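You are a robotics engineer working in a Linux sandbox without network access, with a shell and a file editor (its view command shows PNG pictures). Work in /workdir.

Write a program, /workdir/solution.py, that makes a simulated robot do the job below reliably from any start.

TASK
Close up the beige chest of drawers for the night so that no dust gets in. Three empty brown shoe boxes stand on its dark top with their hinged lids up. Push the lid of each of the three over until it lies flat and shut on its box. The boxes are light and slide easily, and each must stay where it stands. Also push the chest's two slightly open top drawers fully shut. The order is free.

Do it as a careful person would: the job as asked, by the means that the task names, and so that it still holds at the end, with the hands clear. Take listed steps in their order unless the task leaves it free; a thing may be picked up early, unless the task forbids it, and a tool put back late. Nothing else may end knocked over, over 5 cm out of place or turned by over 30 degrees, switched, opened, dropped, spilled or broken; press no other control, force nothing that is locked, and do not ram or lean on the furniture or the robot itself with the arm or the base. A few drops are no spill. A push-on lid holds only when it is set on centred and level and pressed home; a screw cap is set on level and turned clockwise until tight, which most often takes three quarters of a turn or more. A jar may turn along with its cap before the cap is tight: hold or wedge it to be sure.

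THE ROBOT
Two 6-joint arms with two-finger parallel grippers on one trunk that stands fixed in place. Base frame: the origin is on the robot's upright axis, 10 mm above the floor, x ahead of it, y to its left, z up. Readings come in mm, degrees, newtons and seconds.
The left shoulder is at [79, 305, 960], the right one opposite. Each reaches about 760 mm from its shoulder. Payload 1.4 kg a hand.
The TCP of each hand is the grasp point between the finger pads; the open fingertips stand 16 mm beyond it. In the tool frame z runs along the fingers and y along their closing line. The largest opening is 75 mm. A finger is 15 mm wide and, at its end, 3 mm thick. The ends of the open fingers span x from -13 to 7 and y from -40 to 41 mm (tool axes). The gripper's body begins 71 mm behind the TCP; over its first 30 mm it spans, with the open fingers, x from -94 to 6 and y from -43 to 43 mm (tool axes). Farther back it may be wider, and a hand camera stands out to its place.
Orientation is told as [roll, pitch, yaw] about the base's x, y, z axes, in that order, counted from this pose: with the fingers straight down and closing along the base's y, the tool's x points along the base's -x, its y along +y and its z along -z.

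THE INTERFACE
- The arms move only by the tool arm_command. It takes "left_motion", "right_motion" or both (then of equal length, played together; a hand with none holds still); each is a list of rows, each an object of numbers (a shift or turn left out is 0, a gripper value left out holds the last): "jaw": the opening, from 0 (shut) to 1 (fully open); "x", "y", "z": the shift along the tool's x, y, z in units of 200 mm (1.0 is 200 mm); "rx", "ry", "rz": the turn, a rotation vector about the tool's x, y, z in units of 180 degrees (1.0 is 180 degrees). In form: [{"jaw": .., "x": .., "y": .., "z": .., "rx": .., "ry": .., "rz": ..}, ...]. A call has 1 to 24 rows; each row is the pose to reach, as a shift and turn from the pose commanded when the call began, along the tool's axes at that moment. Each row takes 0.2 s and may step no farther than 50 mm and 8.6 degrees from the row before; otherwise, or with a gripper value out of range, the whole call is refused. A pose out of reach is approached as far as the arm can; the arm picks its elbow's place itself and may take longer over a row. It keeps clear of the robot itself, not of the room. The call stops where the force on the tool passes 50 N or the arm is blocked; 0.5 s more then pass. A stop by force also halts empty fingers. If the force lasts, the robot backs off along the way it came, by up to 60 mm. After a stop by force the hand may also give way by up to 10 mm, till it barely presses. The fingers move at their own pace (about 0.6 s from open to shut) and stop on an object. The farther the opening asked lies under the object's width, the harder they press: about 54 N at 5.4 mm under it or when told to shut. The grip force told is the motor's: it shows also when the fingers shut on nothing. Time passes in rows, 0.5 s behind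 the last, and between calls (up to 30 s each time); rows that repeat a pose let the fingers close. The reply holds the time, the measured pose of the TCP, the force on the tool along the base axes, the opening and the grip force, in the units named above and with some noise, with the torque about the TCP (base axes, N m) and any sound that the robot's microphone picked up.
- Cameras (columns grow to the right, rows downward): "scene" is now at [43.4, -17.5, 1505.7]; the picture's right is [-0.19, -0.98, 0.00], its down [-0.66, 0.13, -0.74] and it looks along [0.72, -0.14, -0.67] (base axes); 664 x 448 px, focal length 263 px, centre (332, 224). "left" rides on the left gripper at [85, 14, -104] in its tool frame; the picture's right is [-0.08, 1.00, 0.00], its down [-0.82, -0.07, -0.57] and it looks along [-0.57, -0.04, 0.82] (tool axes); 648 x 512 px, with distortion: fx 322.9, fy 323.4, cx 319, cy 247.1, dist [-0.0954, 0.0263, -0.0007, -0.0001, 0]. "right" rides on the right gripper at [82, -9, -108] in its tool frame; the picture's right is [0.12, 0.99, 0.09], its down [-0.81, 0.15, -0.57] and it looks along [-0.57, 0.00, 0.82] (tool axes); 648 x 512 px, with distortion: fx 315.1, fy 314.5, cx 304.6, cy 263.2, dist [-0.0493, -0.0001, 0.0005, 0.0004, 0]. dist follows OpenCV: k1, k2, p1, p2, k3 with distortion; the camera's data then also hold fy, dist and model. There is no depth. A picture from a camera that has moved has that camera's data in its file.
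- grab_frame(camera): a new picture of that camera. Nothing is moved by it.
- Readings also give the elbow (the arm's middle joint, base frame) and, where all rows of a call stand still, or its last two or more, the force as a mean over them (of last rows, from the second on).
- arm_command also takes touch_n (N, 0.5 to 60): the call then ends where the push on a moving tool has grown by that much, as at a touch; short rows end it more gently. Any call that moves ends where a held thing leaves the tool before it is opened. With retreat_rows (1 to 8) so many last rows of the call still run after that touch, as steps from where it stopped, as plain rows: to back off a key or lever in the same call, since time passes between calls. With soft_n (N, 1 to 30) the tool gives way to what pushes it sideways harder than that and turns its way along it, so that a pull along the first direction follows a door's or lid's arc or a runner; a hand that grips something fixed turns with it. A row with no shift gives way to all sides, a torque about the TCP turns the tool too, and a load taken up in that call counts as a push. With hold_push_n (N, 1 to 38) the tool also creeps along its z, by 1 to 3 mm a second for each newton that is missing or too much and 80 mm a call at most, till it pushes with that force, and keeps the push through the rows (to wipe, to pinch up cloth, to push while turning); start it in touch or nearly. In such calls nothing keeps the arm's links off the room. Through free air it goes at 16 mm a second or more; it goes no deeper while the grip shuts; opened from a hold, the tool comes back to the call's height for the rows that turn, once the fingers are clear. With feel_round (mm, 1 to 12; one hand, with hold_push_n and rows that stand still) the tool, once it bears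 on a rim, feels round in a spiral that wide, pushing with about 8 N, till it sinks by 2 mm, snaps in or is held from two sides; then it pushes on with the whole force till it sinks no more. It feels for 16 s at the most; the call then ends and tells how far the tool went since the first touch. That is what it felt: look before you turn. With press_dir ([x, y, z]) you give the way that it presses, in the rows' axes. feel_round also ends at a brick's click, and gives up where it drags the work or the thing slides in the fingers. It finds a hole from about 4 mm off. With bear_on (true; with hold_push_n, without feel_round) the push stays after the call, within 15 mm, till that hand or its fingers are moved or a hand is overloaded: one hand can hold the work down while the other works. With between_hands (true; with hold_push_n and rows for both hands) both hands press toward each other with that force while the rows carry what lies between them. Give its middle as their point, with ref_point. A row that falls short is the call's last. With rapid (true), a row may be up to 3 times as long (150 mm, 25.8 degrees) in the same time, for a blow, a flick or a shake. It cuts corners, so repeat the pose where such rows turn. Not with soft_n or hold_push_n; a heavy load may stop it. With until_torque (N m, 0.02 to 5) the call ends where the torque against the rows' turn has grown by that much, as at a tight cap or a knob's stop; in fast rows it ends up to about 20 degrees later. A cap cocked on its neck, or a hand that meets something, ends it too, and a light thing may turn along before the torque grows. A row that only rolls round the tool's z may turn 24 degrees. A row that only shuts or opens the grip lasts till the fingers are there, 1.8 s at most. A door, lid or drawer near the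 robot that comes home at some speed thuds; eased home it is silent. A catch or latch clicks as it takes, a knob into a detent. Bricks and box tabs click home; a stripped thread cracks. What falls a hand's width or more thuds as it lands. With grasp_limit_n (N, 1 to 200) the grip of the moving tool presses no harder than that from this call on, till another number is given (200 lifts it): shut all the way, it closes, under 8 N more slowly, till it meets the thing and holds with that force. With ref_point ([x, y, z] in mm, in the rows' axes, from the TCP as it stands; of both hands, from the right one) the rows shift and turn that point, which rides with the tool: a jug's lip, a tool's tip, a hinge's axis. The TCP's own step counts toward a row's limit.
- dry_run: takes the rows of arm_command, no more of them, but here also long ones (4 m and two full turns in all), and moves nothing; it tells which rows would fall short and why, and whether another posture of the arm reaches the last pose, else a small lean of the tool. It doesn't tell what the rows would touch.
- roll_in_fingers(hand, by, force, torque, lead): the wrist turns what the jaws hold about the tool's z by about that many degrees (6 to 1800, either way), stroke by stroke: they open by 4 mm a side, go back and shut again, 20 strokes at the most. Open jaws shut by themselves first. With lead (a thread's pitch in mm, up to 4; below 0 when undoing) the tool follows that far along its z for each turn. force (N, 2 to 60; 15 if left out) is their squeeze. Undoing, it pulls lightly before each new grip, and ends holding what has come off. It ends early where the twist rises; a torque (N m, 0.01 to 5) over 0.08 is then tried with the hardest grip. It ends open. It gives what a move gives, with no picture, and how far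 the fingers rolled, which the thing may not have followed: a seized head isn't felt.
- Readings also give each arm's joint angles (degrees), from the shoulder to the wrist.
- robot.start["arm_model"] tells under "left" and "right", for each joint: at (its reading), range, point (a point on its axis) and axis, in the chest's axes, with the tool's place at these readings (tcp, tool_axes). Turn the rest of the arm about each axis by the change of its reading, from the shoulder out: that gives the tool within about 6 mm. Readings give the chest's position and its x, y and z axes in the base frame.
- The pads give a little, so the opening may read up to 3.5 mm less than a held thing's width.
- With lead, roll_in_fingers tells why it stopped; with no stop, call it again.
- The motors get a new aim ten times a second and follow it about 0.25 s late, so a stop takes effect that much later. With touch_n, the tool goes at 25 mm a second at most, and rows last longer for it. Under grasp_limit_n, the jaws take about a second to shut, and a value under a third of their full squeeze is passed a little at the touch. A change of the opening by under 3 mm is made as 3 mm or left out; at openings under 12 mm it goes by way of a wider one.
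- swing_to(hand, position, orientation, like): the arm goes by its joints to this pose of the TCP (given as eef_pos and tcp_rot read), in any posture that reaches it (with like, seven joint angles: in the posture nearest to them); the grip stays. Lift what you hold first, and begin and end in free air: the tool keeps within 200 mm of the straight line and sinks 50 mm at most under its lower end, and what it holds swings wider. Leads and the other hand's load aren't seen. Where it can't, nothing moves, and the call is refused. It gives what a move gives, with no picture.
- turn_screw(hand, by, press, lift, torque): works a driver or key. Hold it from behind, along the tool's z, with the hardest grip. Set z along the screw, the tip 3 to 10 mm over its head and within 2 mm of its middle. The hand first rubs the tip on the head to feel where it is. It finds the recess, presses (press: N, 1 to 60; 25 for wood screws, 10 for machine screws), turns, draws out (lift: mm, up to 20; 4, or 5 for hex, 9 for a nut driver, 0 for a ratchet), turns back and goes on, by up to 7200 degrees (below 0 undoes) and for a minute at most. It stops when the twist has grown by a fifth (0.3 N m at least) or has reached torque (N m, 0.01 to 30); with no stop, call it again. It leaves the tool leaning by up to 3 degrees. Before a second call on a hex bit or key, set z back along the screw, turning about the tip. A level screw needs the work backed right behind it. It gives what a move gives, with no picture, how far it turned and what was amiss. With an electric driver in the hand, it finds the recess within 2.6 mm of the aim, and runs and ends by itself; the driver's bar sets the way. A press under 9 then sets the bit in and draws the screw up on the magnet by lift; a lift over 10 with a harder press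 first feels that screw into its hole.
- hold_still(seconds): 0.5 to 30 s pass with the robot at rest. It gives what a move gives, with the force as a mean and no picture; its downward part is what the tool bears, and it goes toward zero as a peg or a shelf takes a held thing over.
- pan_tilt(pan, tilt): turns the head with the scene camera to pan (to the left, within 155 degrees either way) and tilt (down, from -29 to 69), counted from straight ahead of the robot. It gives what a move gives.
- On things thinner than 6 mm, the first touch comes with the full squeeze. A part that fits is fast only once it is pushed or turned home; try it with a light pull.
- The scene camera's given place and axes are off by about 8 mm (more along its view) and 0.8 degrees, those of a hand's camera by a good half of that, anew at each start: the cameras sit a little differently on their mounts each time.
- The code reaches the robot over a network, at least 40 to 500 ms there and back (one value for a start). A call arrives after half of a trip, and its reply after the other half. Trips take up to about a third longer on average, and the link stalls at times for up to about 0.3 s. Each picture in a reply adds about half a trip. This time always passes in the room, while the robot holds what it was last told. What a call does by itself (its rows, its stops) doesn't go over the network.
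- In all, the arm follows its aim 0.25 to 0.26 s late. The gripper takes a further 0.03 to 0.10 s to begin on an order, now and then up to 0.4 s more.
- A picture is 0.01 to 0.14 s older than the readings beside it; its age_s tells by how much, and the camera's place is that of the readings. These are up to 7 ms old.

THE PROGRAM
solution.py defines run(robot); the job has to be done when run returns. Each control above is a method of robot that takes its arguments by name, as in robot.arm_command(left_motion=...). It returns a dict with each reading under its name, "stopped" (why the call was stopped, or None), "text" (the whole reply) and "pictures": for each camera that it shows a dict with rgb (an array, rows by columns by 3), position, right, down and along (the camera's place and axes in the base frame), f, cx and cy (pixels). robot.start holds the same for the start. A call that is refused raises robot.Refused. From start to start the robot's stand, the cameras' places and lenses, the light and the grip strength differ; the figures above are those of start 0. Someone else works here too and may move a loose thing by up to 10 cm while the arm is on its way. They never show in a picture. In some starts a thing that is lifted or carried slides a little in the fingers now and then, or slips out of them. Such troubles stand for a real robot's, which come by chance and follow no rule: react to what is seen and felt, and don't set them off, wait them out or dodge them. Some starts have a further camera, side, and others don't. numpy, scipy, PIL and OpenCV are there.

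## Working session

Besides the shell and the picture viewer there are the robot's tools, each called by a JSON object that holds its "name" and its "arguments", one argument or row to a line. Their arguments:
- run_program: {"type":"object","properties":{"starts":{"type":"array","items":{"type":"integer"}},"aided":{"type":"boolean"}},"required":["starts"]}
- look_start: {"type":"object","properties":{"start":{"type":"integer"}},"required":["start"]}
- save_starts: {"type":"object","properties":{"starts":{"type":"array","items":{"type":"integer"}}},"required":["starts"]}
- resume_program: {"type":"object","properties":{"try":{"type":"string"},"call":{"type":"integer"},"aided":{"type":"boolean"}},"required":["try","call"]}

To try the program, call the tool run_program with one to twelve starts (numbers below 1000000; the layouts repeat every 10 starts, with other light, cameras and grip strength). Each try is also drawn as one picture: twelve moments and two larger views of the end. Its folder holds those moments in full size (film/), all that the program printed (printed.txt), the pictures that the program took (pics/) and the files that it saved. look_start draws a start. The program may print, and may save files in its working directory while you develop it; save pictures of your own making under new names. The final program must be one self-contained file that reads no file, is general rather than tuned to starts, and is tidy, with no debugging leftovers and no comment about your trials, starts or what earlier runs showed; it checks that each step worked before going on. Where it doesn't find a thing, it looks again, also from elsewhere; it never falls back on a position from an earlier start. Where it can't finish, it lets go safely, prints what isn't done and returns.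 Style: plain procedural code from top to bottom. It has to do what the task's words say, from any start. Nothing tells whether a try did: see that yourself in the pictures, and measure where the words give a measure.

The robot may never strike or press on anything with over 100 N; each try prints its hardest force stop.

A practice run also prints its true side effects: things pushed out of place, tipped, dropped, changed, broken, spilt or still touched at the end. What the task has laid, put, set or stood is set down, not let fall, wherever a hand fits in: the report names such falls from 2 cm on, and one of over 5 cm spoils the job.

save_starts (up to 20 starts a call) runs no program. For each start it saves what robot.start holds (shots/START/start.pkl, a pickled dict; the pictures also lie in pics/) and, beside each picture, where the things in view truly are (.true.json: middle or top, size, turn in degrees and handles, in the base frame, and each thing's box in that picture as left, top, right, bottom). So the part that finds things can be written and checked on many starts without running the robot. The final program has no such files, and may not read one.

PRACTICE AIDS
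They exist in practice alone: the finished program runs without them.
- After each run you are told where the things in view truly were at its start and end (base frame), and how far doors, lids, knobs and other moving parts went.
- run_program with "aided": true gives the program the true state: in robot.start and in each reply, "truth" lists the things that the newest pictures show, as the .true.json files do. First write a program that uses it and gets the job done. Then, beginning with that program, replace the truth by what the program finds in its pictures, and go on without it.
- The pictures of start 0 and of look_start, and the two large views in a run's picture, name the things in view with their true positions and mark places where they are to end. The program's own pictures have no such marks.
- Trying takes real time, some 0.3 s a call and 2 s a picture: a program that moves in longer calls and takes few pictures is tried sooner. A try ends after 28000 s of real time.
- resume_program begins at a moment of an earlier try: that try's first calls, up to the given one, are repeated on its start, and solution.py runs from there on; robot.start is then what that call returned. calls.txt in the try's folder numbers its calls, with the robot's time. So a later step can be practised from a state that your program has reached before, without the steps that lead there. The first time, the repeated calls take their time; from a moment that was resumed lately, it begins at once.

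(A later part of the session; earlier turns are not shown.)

```bash
cd /workdir; cat dev/d_plan.py dev/e_move.py; ls runs/016_start2010 runs/016_start2010/pics
```

```text
# ---------------------------------------------------------------- planning the pushes
#
# A hinge can be stiffer than the light box's hold on the top, so a push from one side would slide the box.
# Instead the lid's edge is taken loosely between the fingers, as in a fork, and pushed over by rolling the
# hand round the hinge. Once the lid is low, a fingertip presses it shut from above.

FORK_RADIUS, FORK_DEPTH, FORK_CLEAR = 125.0, 45.0, -38.0
FORK_LEAD, FORK_END = 6.0, 25.0
FORK_MIDDLE = np.array([-16.0, 0.0, 16.0 - FORK_DEPTH])


def fork_pose(chest, box, depth, slant, lead=0.0, behind=0.0):
    """The hand with its fingers in the lid's plane and `depth` past its near edge.

    The fingers point towards the hinge by `slant`, and the hand is rolled ahead of the lid by `lead`.
    """
    hinge, _, lid, _ = box_frames(chest, box)
    along, outward, _ = (lid @ turn(0, -lead) @ turn(2, -slant)).T
    tool = np.stack([-outward, np.cross(outward, along), along], 1)
    return hinge + lid @ [depth - FORK_DEPTH, FORK_RADIUS, behind - CARD / 2] - tool @ FORK_MIDDLE, tool


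def poses_cost(hand, poses, solids):
    """How cramped the worst of these poses is; infinite if one is not feasible."""
    q = inverse(hand, *map(np.array, zip(*poses)))
    balls = forward(hand, q)[2]
    return np.max(shortfall(joint_room(q), 25, 3) + shortfall(room_to_self(hand, balls), 35, 8)
                  + shortfall(room_to(solids, balls, BEHIND_FINGERS), 25, 3))


def plan_fork(scene, index):
    """The feasible ways to tip a lid over, best first: hand, a pose from which its camera sees the box, slant."""
    chest, box = scene["chest"], scene["boxes"][index]
    others, everything = scene_solids(without_box(scene, index)), scene_solids(scene)
    steps = [(box[ANGLE], FORK_CLEAR, 0), (box[ANGLE], FORK_DEPTH, 0), (FORK_END, FORK_CLEAR, 0)]
    steps += [(angle, FORK_DEPTH, FORK_LEAD) for angle in np.linspace(box[ANGLE], FORK_END, 5)]
    plans = []
    for hand, slant in itertools.product(SIDE, (0, 10, -10, -20)):
        poses = [fork_pose(chest, with_angle(box, angle), depth, slant, lead) for angle, depth, lead in steps]
        cost = poses_cost(hand, poses, others) + abs(slant) / 100
        for view_slant, depth in itertools.product((20, 30, 10, 0), (-85, -65, -50)):
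            viewpoint = fork_pose(chest, box, depth, view_slant)
            poor_view = abs(view_slant - 20) / 25 + (depth + 85) / 200
            plans.append((cost + poses_cost(hand, [viewpoint], everything) + poor_view, hand, viewpoint, slant))
    return [plan[1:] for plan in sorted(plans, key=lambda plan: plan[0]) if np.isfinite(plan[0])]


def press_stations(scene, index, depth):
    """The fingertip's way straight down on a low lid, `depth` from its near end."""
    chest, box = scene["chest"], scene["boxes"][index]
    hinge, axes, _, size = box_frames(chest, box)
    others = [solid for other in without_box(scene, index)["boxes"] for solid in box_solids(chest, other)]
    across, start = 0.76 * LID_WIDTH * size, max(box[ANGLE], 0)
    return [{"tip": hinge + axes @ [depth, across, across * np.tan(np.radians(angle)) + TIP_RADIUS + above],
             "avoid": scene_solids(scene, boxes=False), "near": others + box_solids(chest, with_angle(box, angle))}
            for angle, above in ((start, 45), (start, 1), (start / 2, 1), (0, 1))]


def drawer_stations(scene, index, aside):
    """The fingertip's way to push a drawer shut, above its handle and so far aside from its middle."""
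    chest, out = scene["chest"], scene["drawers"][index]
    origin, axes = chest_frame(chest)
    spot = origin + axes @ [0, drawer_middle(index) + aside, -80] * chest[SCALE]
    body, *avoid = scene_solids(scene, without_drawer=index)
    return [{"tip": spot - axes[:, 0] * (ahead + TIP_RADIUS), "avoid": avoid, "push": axes[:, 0],
             "near": [body] + drawer_solids(chest, index, min(ahead, out))} for ahead in (out + 35, out, out / 2, 0)]


# ---------------------------------------------------------------- moving
#
# `rig` holds the robot and its newest reply ("reading"), and for each hand the pose last commanded ("aim"),
# the fingers' opening ("gap") and how far the hand was seen to lie from its command ("error").

def read_pose(reading, hand):
    axes = Rotation.from_euler("xyz", reading[hand + "_tcp_rot"], degrees=True).as_matrix() @ FINGERS_DOWN
    return np.array(reading[hand + "_eef_pos"], float), axes


def displaced(pose, error):
    """A hand's pose moved by error[:3] (mm) and turned about its wrist by error[3:] (degrees, base axes)."""
    axes = Rotation.from_rotvec(error[3:], degrees=True).as_matrix() @ pose[1]
    return pose[0] + error[:3] + (axes - pose[1]) @ WRIST_TO_TCP, axes


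def true_pose(rig, hand):
    return displaced(rig["aim"][hand], rig["error"][hand])


def note_true_pose(rig, hand, pose):
    rig["error"][hand][3:] = Rotation.from_matrix(pose[1] @ rig["aim"][hand][1].T).as_rotvec(degrees=True)
    rig["error"][hand][:3] += pose[0] - true_pose(rig, hand)[0]


def pose_line(a, b, step):
    """Poses from a (left out) to b, at most `step` mm and a few degrees apart."""
    twist = Rotation.from_matrix(a[1].T @ b[1]).as_rotvec()
    count = int(max(np.linalg.norm(b[0] - a[0]) / step, np.degrees(np.linalg.norm(twist)) / 7)) + 1
    return [(a[0] + (b[0] - a[0]) * t, a[1] @ Rotation.from_rotvec(twist * t).as_matrix())
            for t in np.arange(1, count + 1) / count]


def move(rig, hand, poses, step=40, gap=None):
    """Lead the hand through the poses, `step` mm a row, while its fingers go to `gap`. False if it was stopped."""
    path = [rig["aim"][hand]]
    for pose in poses:
        path += pose_line(path[-1], displaced(pose, -rig["error"][hand]), step)
    if gap is not None:
        rig["gap"][hand] = gap
    for first in range(1, len(path), 24):
        (place, axes), part = rig["aim"][hand], path[first:first + 24]
        steps = [np.r_[(p - place) @ axes / 200, Rotation.from_matrix(axes.T @ r).as_rotvec() / np.pi] for p, r in part]
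        rows = [dict(zip(("x", "y", "z", "rx", "ry", "rz"), row.tolist()), jaw=rig["gap"][hand] / 75) for row in steps]
        rig["reading"] = rig["robot"].arm_command(**{hand + "_motion": rows})
        rig["aim"][hand] = part[-1]
        if rig["reading"]["stopped"]:
            rig["aim"][hand] = read_pose(rig["reading"], hand)
            return False
    return True


def find_way(rig, hand, goal, solids):
    """Poses that lead round the solids to the joint angles `goal`, or None."""
    way = plan_way(hand, inverse(hand, *true_pose(rig, hand)), goal, solids)
    if way is None:
        return None
    tcp, axes, _ = forward(hand, np.vstack([joint_line(a, b, 5.0)[1:] for a, b in zip(way, way[1:])]))
    return list(zip(tcp, axes))


def travel(rig, hand, way):
    """Follow a way through free air. False if the hand did not arrive."""
    return move(rig, hand, way) and np.linalg.norm(read_pose(rig["reading"], hand)[0] - rig["aim"][hand][0]) < 30


def park(rig, solids):
    """Bring both arms to rest at the sides, with shut fingers. False if one did not get there."""
    for hand in SIDE:
        rest = forward(hand, rest_joints(hand))[:2]
        if np.linalg.norm(true_pose(rig, hand)[0] - rest[0]) < 20:
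            continue
        ways = (find_way(rig, hand, rest_joints(hand), solids) for _ in range(2))
        if not any(way and travel(rig, hand, way) for way in ways):
            return False
        move(rig, hand, [rest], gap=0)
        # Rows count from the robot's own last command: one absolute pose makes sure that "aim" is the same.
        place, axes = rig["aim"][hand]
        angles = Rotation.from_matrix(axes @ FINGERS_DOWN).as_euler("xyz", degrees=True)
        try:
            rig["reading"] = rig["robot"].swing_to(hand=hand, position=place.tolist(), orientation=angles.tolist())
        except rig["robot"].Refused:
            rig["aim"][hand] = read_pose(rig["reading"], hand)
    return True


runs/016_start2010:
calls.txt
film
film.png
pics
printed.txt
solution.py

runs/016_start2010/pics:
000_left.json
000_left.png
000_right.json
000_right.png
000_scene.json
000_scene.png
000_side.json
000_side.png
009_scene.json
009_scene.png
011_scene.json
011_scene.png
031_scene.json
031_scene.png
043_scene.json
043_scene.png
048_left.json
048_left.png
051_left.json
051_left.png
052_scene.json
052_scene.png
058_scene.json
058_scene.png
060_scene.json
060_scene.png
062_scene.json
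062_scene.png
064_scene.json
064_scene.png
071_scene.json
071_scene.png
073_scene.json
073_scene.png
075_scene.json
075_scene.png
077_scene.json
077_scene.png
079_scene.json
079_scene.png
```

```bash
cd /workdir; cat dev/a_geom.py dev/b_model.py dev/g_find.py
```

```text
"""Shut the chest's two top drawers and the lids of the three shoe boxes on it.

The head camera finds the chest and the boxes by fitting their outlines to its picture. A fingertip pushes
each drawer home. Each lid is pushed over with its edge loose between the fingers, then pressed down flat.
After every step the arms go aside and everything is measured anew; what is still open is tried again.
Lengths are in mm, angles in degrees and forces in newtons.
"""
import copy
import itertools

import cv2
import numpy as np
from scipy.spatial.transform import Rotation

# ---------------------------------------------------------------- geometry

UP = np.array([0.0, 0.0, 1.0])


def turn(axis, degrees):
    """Rotation matrices about base axis 0, 1 or 2, one for each angle given."""
    angle = np.radians(degrees)
    i, j = (axis + 1) % 3, (axis + 2) % 3
    m = np.zeros(np.shape(angle) + (3, 3))
    m[..., axis, axis] = 1
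    m[..., i, i] = m[..., j, j] = np.cos(angle)
    m[..., j, i] = np.sin(angle)
    m[..., i, j] = -np.sin(angle)
    return m


def unit(v):
    return v / np.maximum(np.linalg.norm(v, axis=-1, keepdims=True), 1e-9)


def block(origin, axes, low, high):
    """A cuboid as (middle, axes, half sizes), from two of its corners in the given frame."""
    low, high = np.asarray(low, float), np.asarray(high, float)
    return origin + axes @ (low + high) / 2, axes, np.abs(high - low) / 2


def distance_to(solid, points):
    """Signed distance of points from a cuboid."""
    middle, axes, half = solid
    over = np.abs((points - middle) @ axes) - half
    outside = np.maximum(over, 0)
    deepest = np.maximum(np.maximum(over[..., 0], over[..., 1]), over[..., 2])
    return np.sqrt(np.einsum("...i,...i", outside, outside)) + np.minimum(deepest, 0)


# ---------------------------------------------------------------- the chest and the boxes
#
# The scene is a dict. "chest" holds x, y (on its front, between the two open drawers), yaw and the
# workplace's scale. "drawers" holds how far each of the two stands out, from the left. Each of "boxes"
# holds x, y, yaw, lid angle, height, size factor and the side that its lid falls to (1 left, -1 right).
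# "tilt" holds how far the head camera was found to be rolled and pitched from its given axes, and "tipped"
# the box whose lid has been between the fingers since the last full look, if any.
# The measures below are proportions: all are multiplied by the scale that the camera finds.

X, Y, YAW = 0, 1, 2
SCALE = 3
ANGLE, HEIGHT, SIZE, FALLS = 3, 4, 5, 6

FLOOR = -10.0
CHEST_HEIGHT, CHEST_DEPTH, CHEST_LEFT, CHEST_RIGHT, TOP_SHEET = 1000.0, 950.0, 507.0, -996.0, 5.0
DRAWER_WIDTH, DRAWER_HEIGHT, DRAWER_TOP, DRAWER_BOARD, DRAWER_GAP = 488.0, 222.7, -30.0, 18.5, 2.0
HANDLE_LEVEL, HANDLE_OUT, HANDLE_HALF = -131.0, 29.0, 64.0
BOX_LENGTH, BOX_WIDTH, HINGE_RISE, CARD = 300.0, 201.0, 2.0, 2.5
LID_WIDTH, LID_INSET, LID_BACK, FLAP, FLAP_INSET, FLAP_CARD = 205.0, -1.5, 0.3, 51.0, 1.0, 1.5


def chest_frame(chest):
    """Origin on the top's front edge; x into the chest, y to the left."""
    top = FLOOR + CHEST_HEIGHT * chest[..., SCALE]
    return np.stack([chest[..., X], chest[..., Y], top], -1), turn(2, chest[..., YAW])


def box_frames(chest, box):
    """The hinge's near end, the box's axes (along, across, up), the lid's (along, out, its back) and the scale."""
    size = chest[SCALE] * box[..., SIZE]
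    axes = turn(2, box[..., YAW])
    axes[..., 1] *= box[..., FALLS, None]
    level = chest_frame(chest)[0][2] + (box[..., HEIGHT] + HINGE_RISE) * size
    middle = np.stack([box[..., X], box[..., Y], level], -1)
    hinge = middle - axes @ [BOX_LENGTH / 2, BOX_WIDTH / 2, 0] * size[..., None]
    return hinge, axes, axes @ turn(0, box[..., ANGLE]), size


def with_angle(box, angle):
    box = box.copy()
    box[ANGLE] = angle
    return box


def box_solids(chest, box):
    """Body, lid and flap."""
    hinge, axes, lid, size = box_frames(chest, box)
    corners = size * np.array([[[0, 0, -box[HEIGHT] - HINGE_RISE], [BOX_LENGTH, BOX_WIDTH, -CARD]],
                               [[LID_INSET, 0, LID_BACK - CARD], [BOX_LENGTH - LID_INSET, LID_WIDTH, LID_BACK]],
                               [[FLAP_INSET, LID_WIDTH - FLAP_CARD, -FLAP], [BOX_LENGTH - FLAP_INSET, LID_WIDTH, 0]]])
    return [block(hinge, frame, *pair) for frame, pair in zip((axes, lid, lid), corners)]


def drawer_middle(index):
    return DRAWER_WIDTH * (0.5 - index)


def drawer_solids(chest, index, out):
    """A top drawer that stands out so far, and its handle."""
    origin, axes = chest_frame(chest)
    s = chest[SCALE]
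    front = origin + axes @ [-out, drawer_middle(index) * s, 0]
    return [block(front, axes, np.array([0, -DRAWER_WIDTH / 2, DRAWER_TOP - DRAWER_HEIGHT]) * s,
                  np.array([400, DRAWER_WIDTH / 2, DRAWER_TOP]) * s),
            block(front, axes, np.array([-HANDLE_OUT - 6, -HANDLE_HALF - 6, HANDLE_LEVEL - 6]) * s,
                  np.array([0, HANDLE_HALF + 6, HANDLE_LEVEL + 6]) * s)]


def chest_solid(chest):
    return block(*chest_frame(chest), np.array([0, CHEST_RIGHT, -CHEST_HEIGHT]) * chest[SCALE],
                 np.array([CHEST_DEPTH, CHEST_LEFT, 0]) * chest[SCALE])


def clutter_solids(scene):
    """The room over the top beside and behind the boxes, where other things may stand."""
    origin, axes = chest_frame(scene["chest"])
    s = scene["chest"][SCALE]
    across = [(np.r_[box[:2], 0] - origin) @ axes[:, 1] for box in scene["boxes"]]
    beside = min(across, default=CHEST_LEFT + 200) - BOX_WIDTH / 2 * s - 45
    return [block(origin, axes, [20, CHEST_RIGHT * s, 0], [CHEST_DEPTH * s, beside, 290 * s]),
            block(origin, axes, [390 * s, CHEST_RIGHT * s, 0], [CHEST_DEPTH * s, CHEST_LEFT * s, 290 * s])]


def scene_solids(scene, boxes=True, without_drawer=None):
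    chest = scene["chest"]
    solids = [chest_solid(chest)] + clutter_solids(scene)
    for index, out in enumerate([*scene["drawers"], 0]):
        if index != without_drawer:
            solids += drawer_solids(chest, index, out)
    if boxes:
        solids += [solid for box in scene["boxes"] for solid in box_solids(chest, box)]
    return solids


# ---------------------------------------------------------------- finding the chest and the boxes

BOX_COUNT = 3
AJAR = 28.0
WELL_SEEN = 0.76


def outline(rows):
    """Lines and kinds from rows of a kind and the corners that its lines join."""
    lines = [(kind, pair) for kind, *corners in rows for pair in zip(corners, corners[1:])]
    return np.array([pair for _, pair in lines], float), np.array([kind for kind, _ in lines])


def handle_row(column, row):
    y, z = drawer_middle(column), HANDLE_LEVEL - row * DRAWER_HEIGHT
    return LIGHT_LINE, (-HANDLE_OUT, y - HANDLE_HALF + 12, z), (-HANDLE_OUT, y + HANDLE_HALF - 12, z)


def carcass_outline():
    low, lowest = DRAWER_TOP - DRAWER_HEIGHT, DRAWER_TOP - 4 * DRAWER_HEIGHT
    return outline([(LIGHT_BORDER, *[(0, y, -TOP_SHEET) for y in np.linspace(CHEST_RIGHT, CHEST_LEFT, 5)]),
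                    *[(EDGE, (0, y, -TOP_SHEET), (0, y, low), (0, y, lowest)) for y in (CHEST_LEFT, CHEST_RIGHT)],
                    *[(DARK_LINE, (0, y, low), (0, y, lowest)) for y in (DRAWER_WIDTH - 1, 0, -DRAWER_WIDTH)],
                    *[handle_row(column, row) for column in range(3) for row in range(1, 4)], handle_row(2, 0),
                    (DARK, (8, CHEST_LEFT, 0), (8, -DRAWER_WIDTH, 0), (60, CHEST_RIGHT, 0)),
                    (BEIGE, (0, CHEST_LEFT, -15), (0, 0, -15), (0, CHEST_RIGHT, -15))])


def drawer_outline(index, ajar):
    left, right = drawer_middle(index) + np.array([1, -1]) * (DRAWER_WIDTH / 2 - DRAWER_GAP)
    rows = [handle_row(index, 0), (BEIGE, (0, left, -70), (0, right, -70))]
    if ajar:
        rows += [(kind, *[(DRAWER_BOARD + behind, y, DRAWER_TOP) for y in np.linspace(right, left, 3)])
                 for kind, behind in ((LIGHT_BORDER, 0), (DARK, 8))]
    if ajar and index == 0:
        rows += [(EDGE, (0, left, DRAWER_TOP), (0, left, DRAWER_TOP - DRAWER_HEIGHT))]
    if index == 1:
        rows += [(DARK_LINE, (0, 0, DRAWER_TOP), (0, 0, DRAWER_TOP - DRAWER_HEIGHT))]
    return outline(rows)


def placed(lines, origin, axes, scale):
    points = lines.reshape(*lines.shape[:-3], -1, 3) @ np.swapaxes(axes * scale[..., None, None], -1, -2)
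    return points.reshape(*points.shape[:-2], -1, 2, 3) + origin[..., None, None, :]


def chest_lines(chest, drawers, ajar):
    origin, axes = chest_frame(chest)
    parts = [carcass_outline()] + [drawer_outline(index, ajar[index]) for index in range(2)]
    origins = [origin] + [origin - axes[..., 0] * drawers[..., index, None] for index in range(2)]
    lines = [placed(part[0], at, axes, chest[..., SCALE]) for part, at in zip(parts, origins)]
    return np.concatenate(lines, -3), np.hstack([part[1] for part in parts])


def box_lines(chest, box):
    hinge, axes, lid, size = box_frames(chest, box)
    a, b, w, r, f = 0, BOX_LENGTH, BOX_WIDTH, LID_WIDTH, -FLAP
    corners = [(a, 0), (a, w), (b, w), (b, 0), (a, 0)]
    body = outline([(EDGE, *[(*corner, -1) for corner in corners]),
                    (EDGE, *[(*corner, 0) for corner in corners[:4]]),
                    *[(EDGE, (*corner, -1), (*corner, 0)) for corner in corners[:4]],
                    (BROWN, (a, 15, -0.85), (a, 15, -0.1), (a, w - 15, -0.1), (a, w - 15, -0.85)),
                    (BROWN, (a, w - 15, 0), (b - 15, w - 15, 0), (b - 15, 0, 0)),
                    (NOT_BROWN, (-12, 0, -1), (-12, w, -1))])
    a, b = LID_INSET, BOX_LENGTH - LID_INSET
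    top = outline([(EDGE, (a, 0, 0), (a, r, 0), (b, r, 0), (b, 0, 0)), (DARK_LINE, (a, 0, -1), (b, 0, -1)),
                   (EDGE, (a, r, 0), (FLAP_INSET, r, f + 8)), (EDGE, (b, r, 0), (BOX_LENGTH - FLAP_INSET, r, f + 8)),
                   (EDGE, (a + 15, r, f), (b - 15, r, f)),
                   (BROWN, (15, 0, 0), (15, r, 0), (b, r / 2, 0)), (BROWN, (a, r, f / 2), (b, r, f / 2))])
    stretch = np.where([False, False, True], box[..., HEIGHT, None, None], 1)
    lines = [placed(body[0], hinge - HINGE_RISE * UP, axes * stretch, size), placed(top[0], hinge, lid, size)]
    return np.concatenate(lines, -3), np.r_[body[1], top[1]]


def borders(view, solids):
    """The cuboids' edges. Those that bound a cuboid as the camera sees it run anticlockwise and are brown borders."""
    lines, kinds = [], []
    for middle, axes, half in solids:
        eye = (view["place"] - middle) @ axes
        for k, a, b in itertools.product(range(3), (-1, 1), (-1, 1)):
            i, j = (k + 1) % 3, (k + 2) % 3
            first, second = a * eye[i] > half[i], b * eye[j] > half[j]
            centre = middle + a * half[i] * axes[:, i] + b * half[j] * axes[:, j]
            run = np.cross(a * axes[:, i], b * axes[:, j]) * half[k] * (1 if first else -1)
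            lines.append([centre - run, centre + run])
            kinds.append(BROWN if first == second else BROWN_BORDER)
    return np.array(lines), np.array(kinds)


def hiding_solids(scene):
    chest = scene["chest"]
    return ([drawer_solids(chest, index, out)[0] for index, out in enumerate(scene["drawers"])]
            + [solid for box in scene["boxes"] for solid in box_solids(chest, box)] + TRUNK[:1])


def levelled(view, tilt):
    """The head camera's view, set right for its tilt on its mount: a roll and a pitch."""
    right = view["axes"][:, 0]
    return shifted(view, np.r_[0, 0, 0, tilt @ [np.cross(UP, right), right]], view["place"])


def fit_chest(view, scene):
    """Measure the chest and its drawers finely. Returns the share of the outline borne out.

    The scale and the camera's tilt are measured too, but are left alone once boxes have been sized by them.
    """
    ajar, solids = scene["drawers"] > AJAR, hiding_solids(scene)

    def model(p):
        return levelled(view, p[4:6]), *chest_lines(p[:4], p[6:], ajar), solids

    spread, reach = ([5, 5, 0.5, 0, 0, 0], 4) if scene["boxes"] else ([50, 50, 5, 0.05, 0.5, 0.5], 8)
    values = refine(model, [*scene["chest"], *scene["tilt"], *scene["drawers"]], [*spread, 30, 30], reach)
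    scene.update(chest=values[:4], tilt=values[4:6], drawers=values[6:])
    return evidence(*model(values))[1]


def find_drawers(view, scene):
    """Set roughly how far each drawer stands out: by the dark gap behind its front, or else by its white handle."""
    origin, axes = chest_frame(scene["chest"])

    def light(index, outs, behind, level, half_length):
        strip = np.linspace([behind, -half_length, level], [behind, half_length, level], 30)
        strip = origin + scene["chest"][SCALE] * (strip + [0, drawer_middle(index), 0]) @ axes.T
        return np.median(colours_at(view, project(view, strip - outs[:, None, None] * axes[:, 0]))[..., 0], 1)

    for index in range(2):
        outs = np.arange(AJAR, 200.0)
        rail = light(index, np.zeros(1), 0, DRAWER_TOP / 2, 180)
        gap = light(index, outs, DRAWER_BOARD, DRAWER_TOP, 180) < rail - 0.3
        if gap[0]:
            scene["drawers"][index] = outs[gap.argmin()]
        else:
            scene["drawers"][index] = light(index, np.arange(AJAR + 8.0), -HANDLE_OUT, HANDLE_LEVEL, 45).argmax()


def find_chest(view):
    """A scene with the chest alone, or None if the picture does not show it."""
    def cost(p, reach):
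        return misfit(view, *chest_lines(p[:, :4], p[:, [4, 4]], [True, True]), reach)

    best = search(cost, [260, -550, -22, 0.9, 30], [680, 550, 22, 1.1, 100], 100000, 20)[0]
    scene = {"chest": best[:4], "tilt": np.zeros(2), "drawers": best[[4, 4]], "boxes": []}
    return scene if fit_chest(view, scene) > WELL_SEEN else None


def without_box(scene, index):
    return {**scene, "boxes": scene["boxes"][:index] + scene["boxes"][index + 1:]}


def fit_box(view, chest, guesses, solids, spread=(15, 15, 4, 6, 0, 0, 0)):
    """Of the guesses, each measured finely, the box with the most evidence, and the share of it that is borne out."""
    def model(box):
        return view, *box_lines(chest, box), solids + box_solids(chest, box)

    fits = [refine(model, guess, spread, 5) for guess in guesses]
    best = max(fits, key=lambda box: evidence(*model(box)))
    return best, evidence(*model(best))[1]


def likely_boxes(view, scene, low, high, count):
    """Boxes within these limits that suit the picture, stand on the top and are clear of the scene's boxes."""
    origin, axes = chest_frame(scene["chest"])

    def cost(boxes, reach):
        overhangs = (boxes[:, :2] - origin[:2]) @ axes[:2, 0] < 40
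        taken = sum(np.linalg.norm(boxes[:, :2] - other[:2], axis=-1) < 0.85 * BOX_WIDTH for other in scene["boxes"])
        return misfit(view, *box_lines(scene["chest"], boxes), reach) + taken + overhangs

    return list(search(cost, low, high, count, 14))


def find_boxes(view, scene):
    """Fill the scene with the open boxes on the chest, from left to right. False unless all are clearly seen."""
    chest, spread = scene["chest"], (15, 15, 4, 6, 6, 0.01, 0)
    low = [chest[X] + 40, chest[Y] - 600, chest[YAW] - 25, 50, 104, 1]
    high = [chest[X] + 320, chest[Y] + 450, chest[YAW] + 25, 125, 128, 1]
    scene["boxes"] = []
    for _ in range(BOX_COUNT):
        guesses = [box for falls in (1, -1) for box in likely_boxes(view, scene, [*low, falls], [*high, falls], 60000)]
        scene["boxes"].append(fit_box(view, chest, guesses, hiding_solids(scene), spread)[0])
    fits = [fit_box(view, chest, [box], hiding_solids(without_box(scene, index)), spread)
            for index, box in enumerate(scene["boxes"])]
    scene["boxes"] = sorted((box for box, _ in fits), key=lambda box: -box[Y])
    return all(matched > WELL_SEEN for _, matched in fits)


def find_box_again(view, scene, index, swing):
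    """Measure a box anew; it may have been moved, and its lid turned by up to `swing`. False if not clearly seen."""
    chest, box, rest = scene["chest"], scene["boxes"][index], without_box(scene, index)
    play = np.array([110, 110, 20, 0, 0, 0, 0])
    angles = np.linspace(max(box[ANGLE] - swing, 0), box[ANGLE] + swing, 3)
    guesses = [box, with_angle(box, angles[0])]
    for low, high in zip(angles, angles[1:]):
        guesses += likely_boxes(view, rest, with_angle(box - play, low), with_angle(box + play, high), 12000)[:5]
    found, matched = fit_box(view, chest, guesses, hiding_solids(rest))
    if matched > WELL_SEEN:
        scene["boxes"][index] = found
    return matched > WELL_SEEN


def find_boxes_again(view, scene):
    """An open box's rim looks much like a shut lid, so only a lid that was just tipped is sought at all angles."""
    tipped = scene.pop("tipped", None)
    return all([find_box_again(view, scene, index, 100 if index == tipped else 40) for index in range(BOX_COUNT)])


def locate_camera(view, scene, index, spread):
    """A hand camera's view, known within `spread` (mm, degrees), set right by one box and its neighbours.

    None if that box is not clearly seen.
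    """
    chest, box = scene["chest"], scene["boxes"][index]
    hinge, _, lid, _ = box_frames(chest, box)
    solids, outlines = hiding_solids(scene), [box_lines(chest, each) for each in scene["boxes"]]
    lines, kinds = map(np.concatenate, zip(*outlines))
    seen = sum(in_sight(view, spots, solids) for spots in np.linspace(lines[:, 0], lines[:, 1], 7)[1:-1]) > 1
    if np.count_nonzero(seen) < 4:
        return None

    def moved(error):
        return shifted(view, error, hinge + lid @ [50, LID_WIDTH / 2, 0])

    def whole(error):
        return moved(error), lines, kinds, solids

    def lid_alone(error):
        return moved(error), *borders(moved(error), box_solids(chest, box)[1:]), solids

    spread = np.repeat(spread, 3)
    guesses = search(lambda errors, reach: misfit(moved(errors), lines[seen], kinds[seen], reach, 0.3),
                     -3 * spread, 3 * spread, 60000, 10 + spread[0])
    fits = [refine(whole, guess, spread, 10, np.zeros(6)) for guess in guesses]
    best = max(fits, key=lambda error: evidence(*whole(error)))
    if evidence(moved(best), *outlines[index], solids)[1] <= WELL_SEEN:
        return None
    return moved(refine(lid_alone, best, np.repeat([2, 0.5], 3), 10))
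```

View /workdir/runs/016_start2010/film.png

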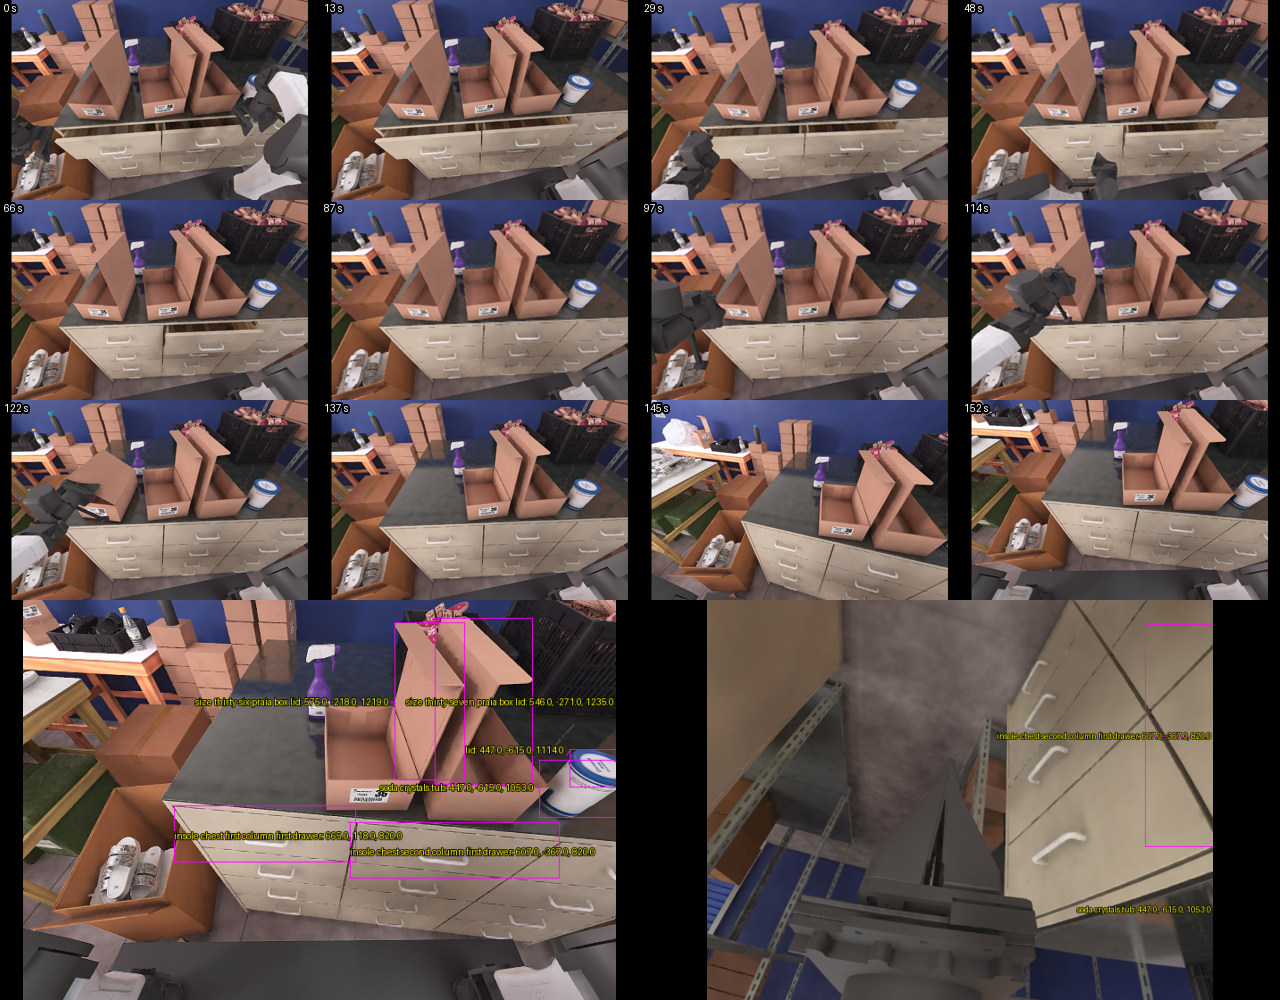

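```bash
cd /workdir; mkdir -p v; python - <<E
import cv2,numpy as np
r='runs/016_start2010/pics/'
ns=['043_scene','052_scene','058_scene','060_scene','062_scene','064_scene']
ims=[cv2.imread(r+n+'.png') for n in ns]
print(ims[0].shape)
ims=[cv2.resize(i[60:340,100:460],None,fx=1.8,fy=1.8,interpolation=cv2.INTER_CUBIC) for i in ims]
for i,n in zip(ims,ns): cv2.putText(i,n,(5,20),0,0.6,(0,255,255),2)
cv2.imwrite('v/a.png',np.vstack([np.hstack(ims[:3]),np.hstack(ims[3:])]))
E
```

```text
(448, 664, 3)
```

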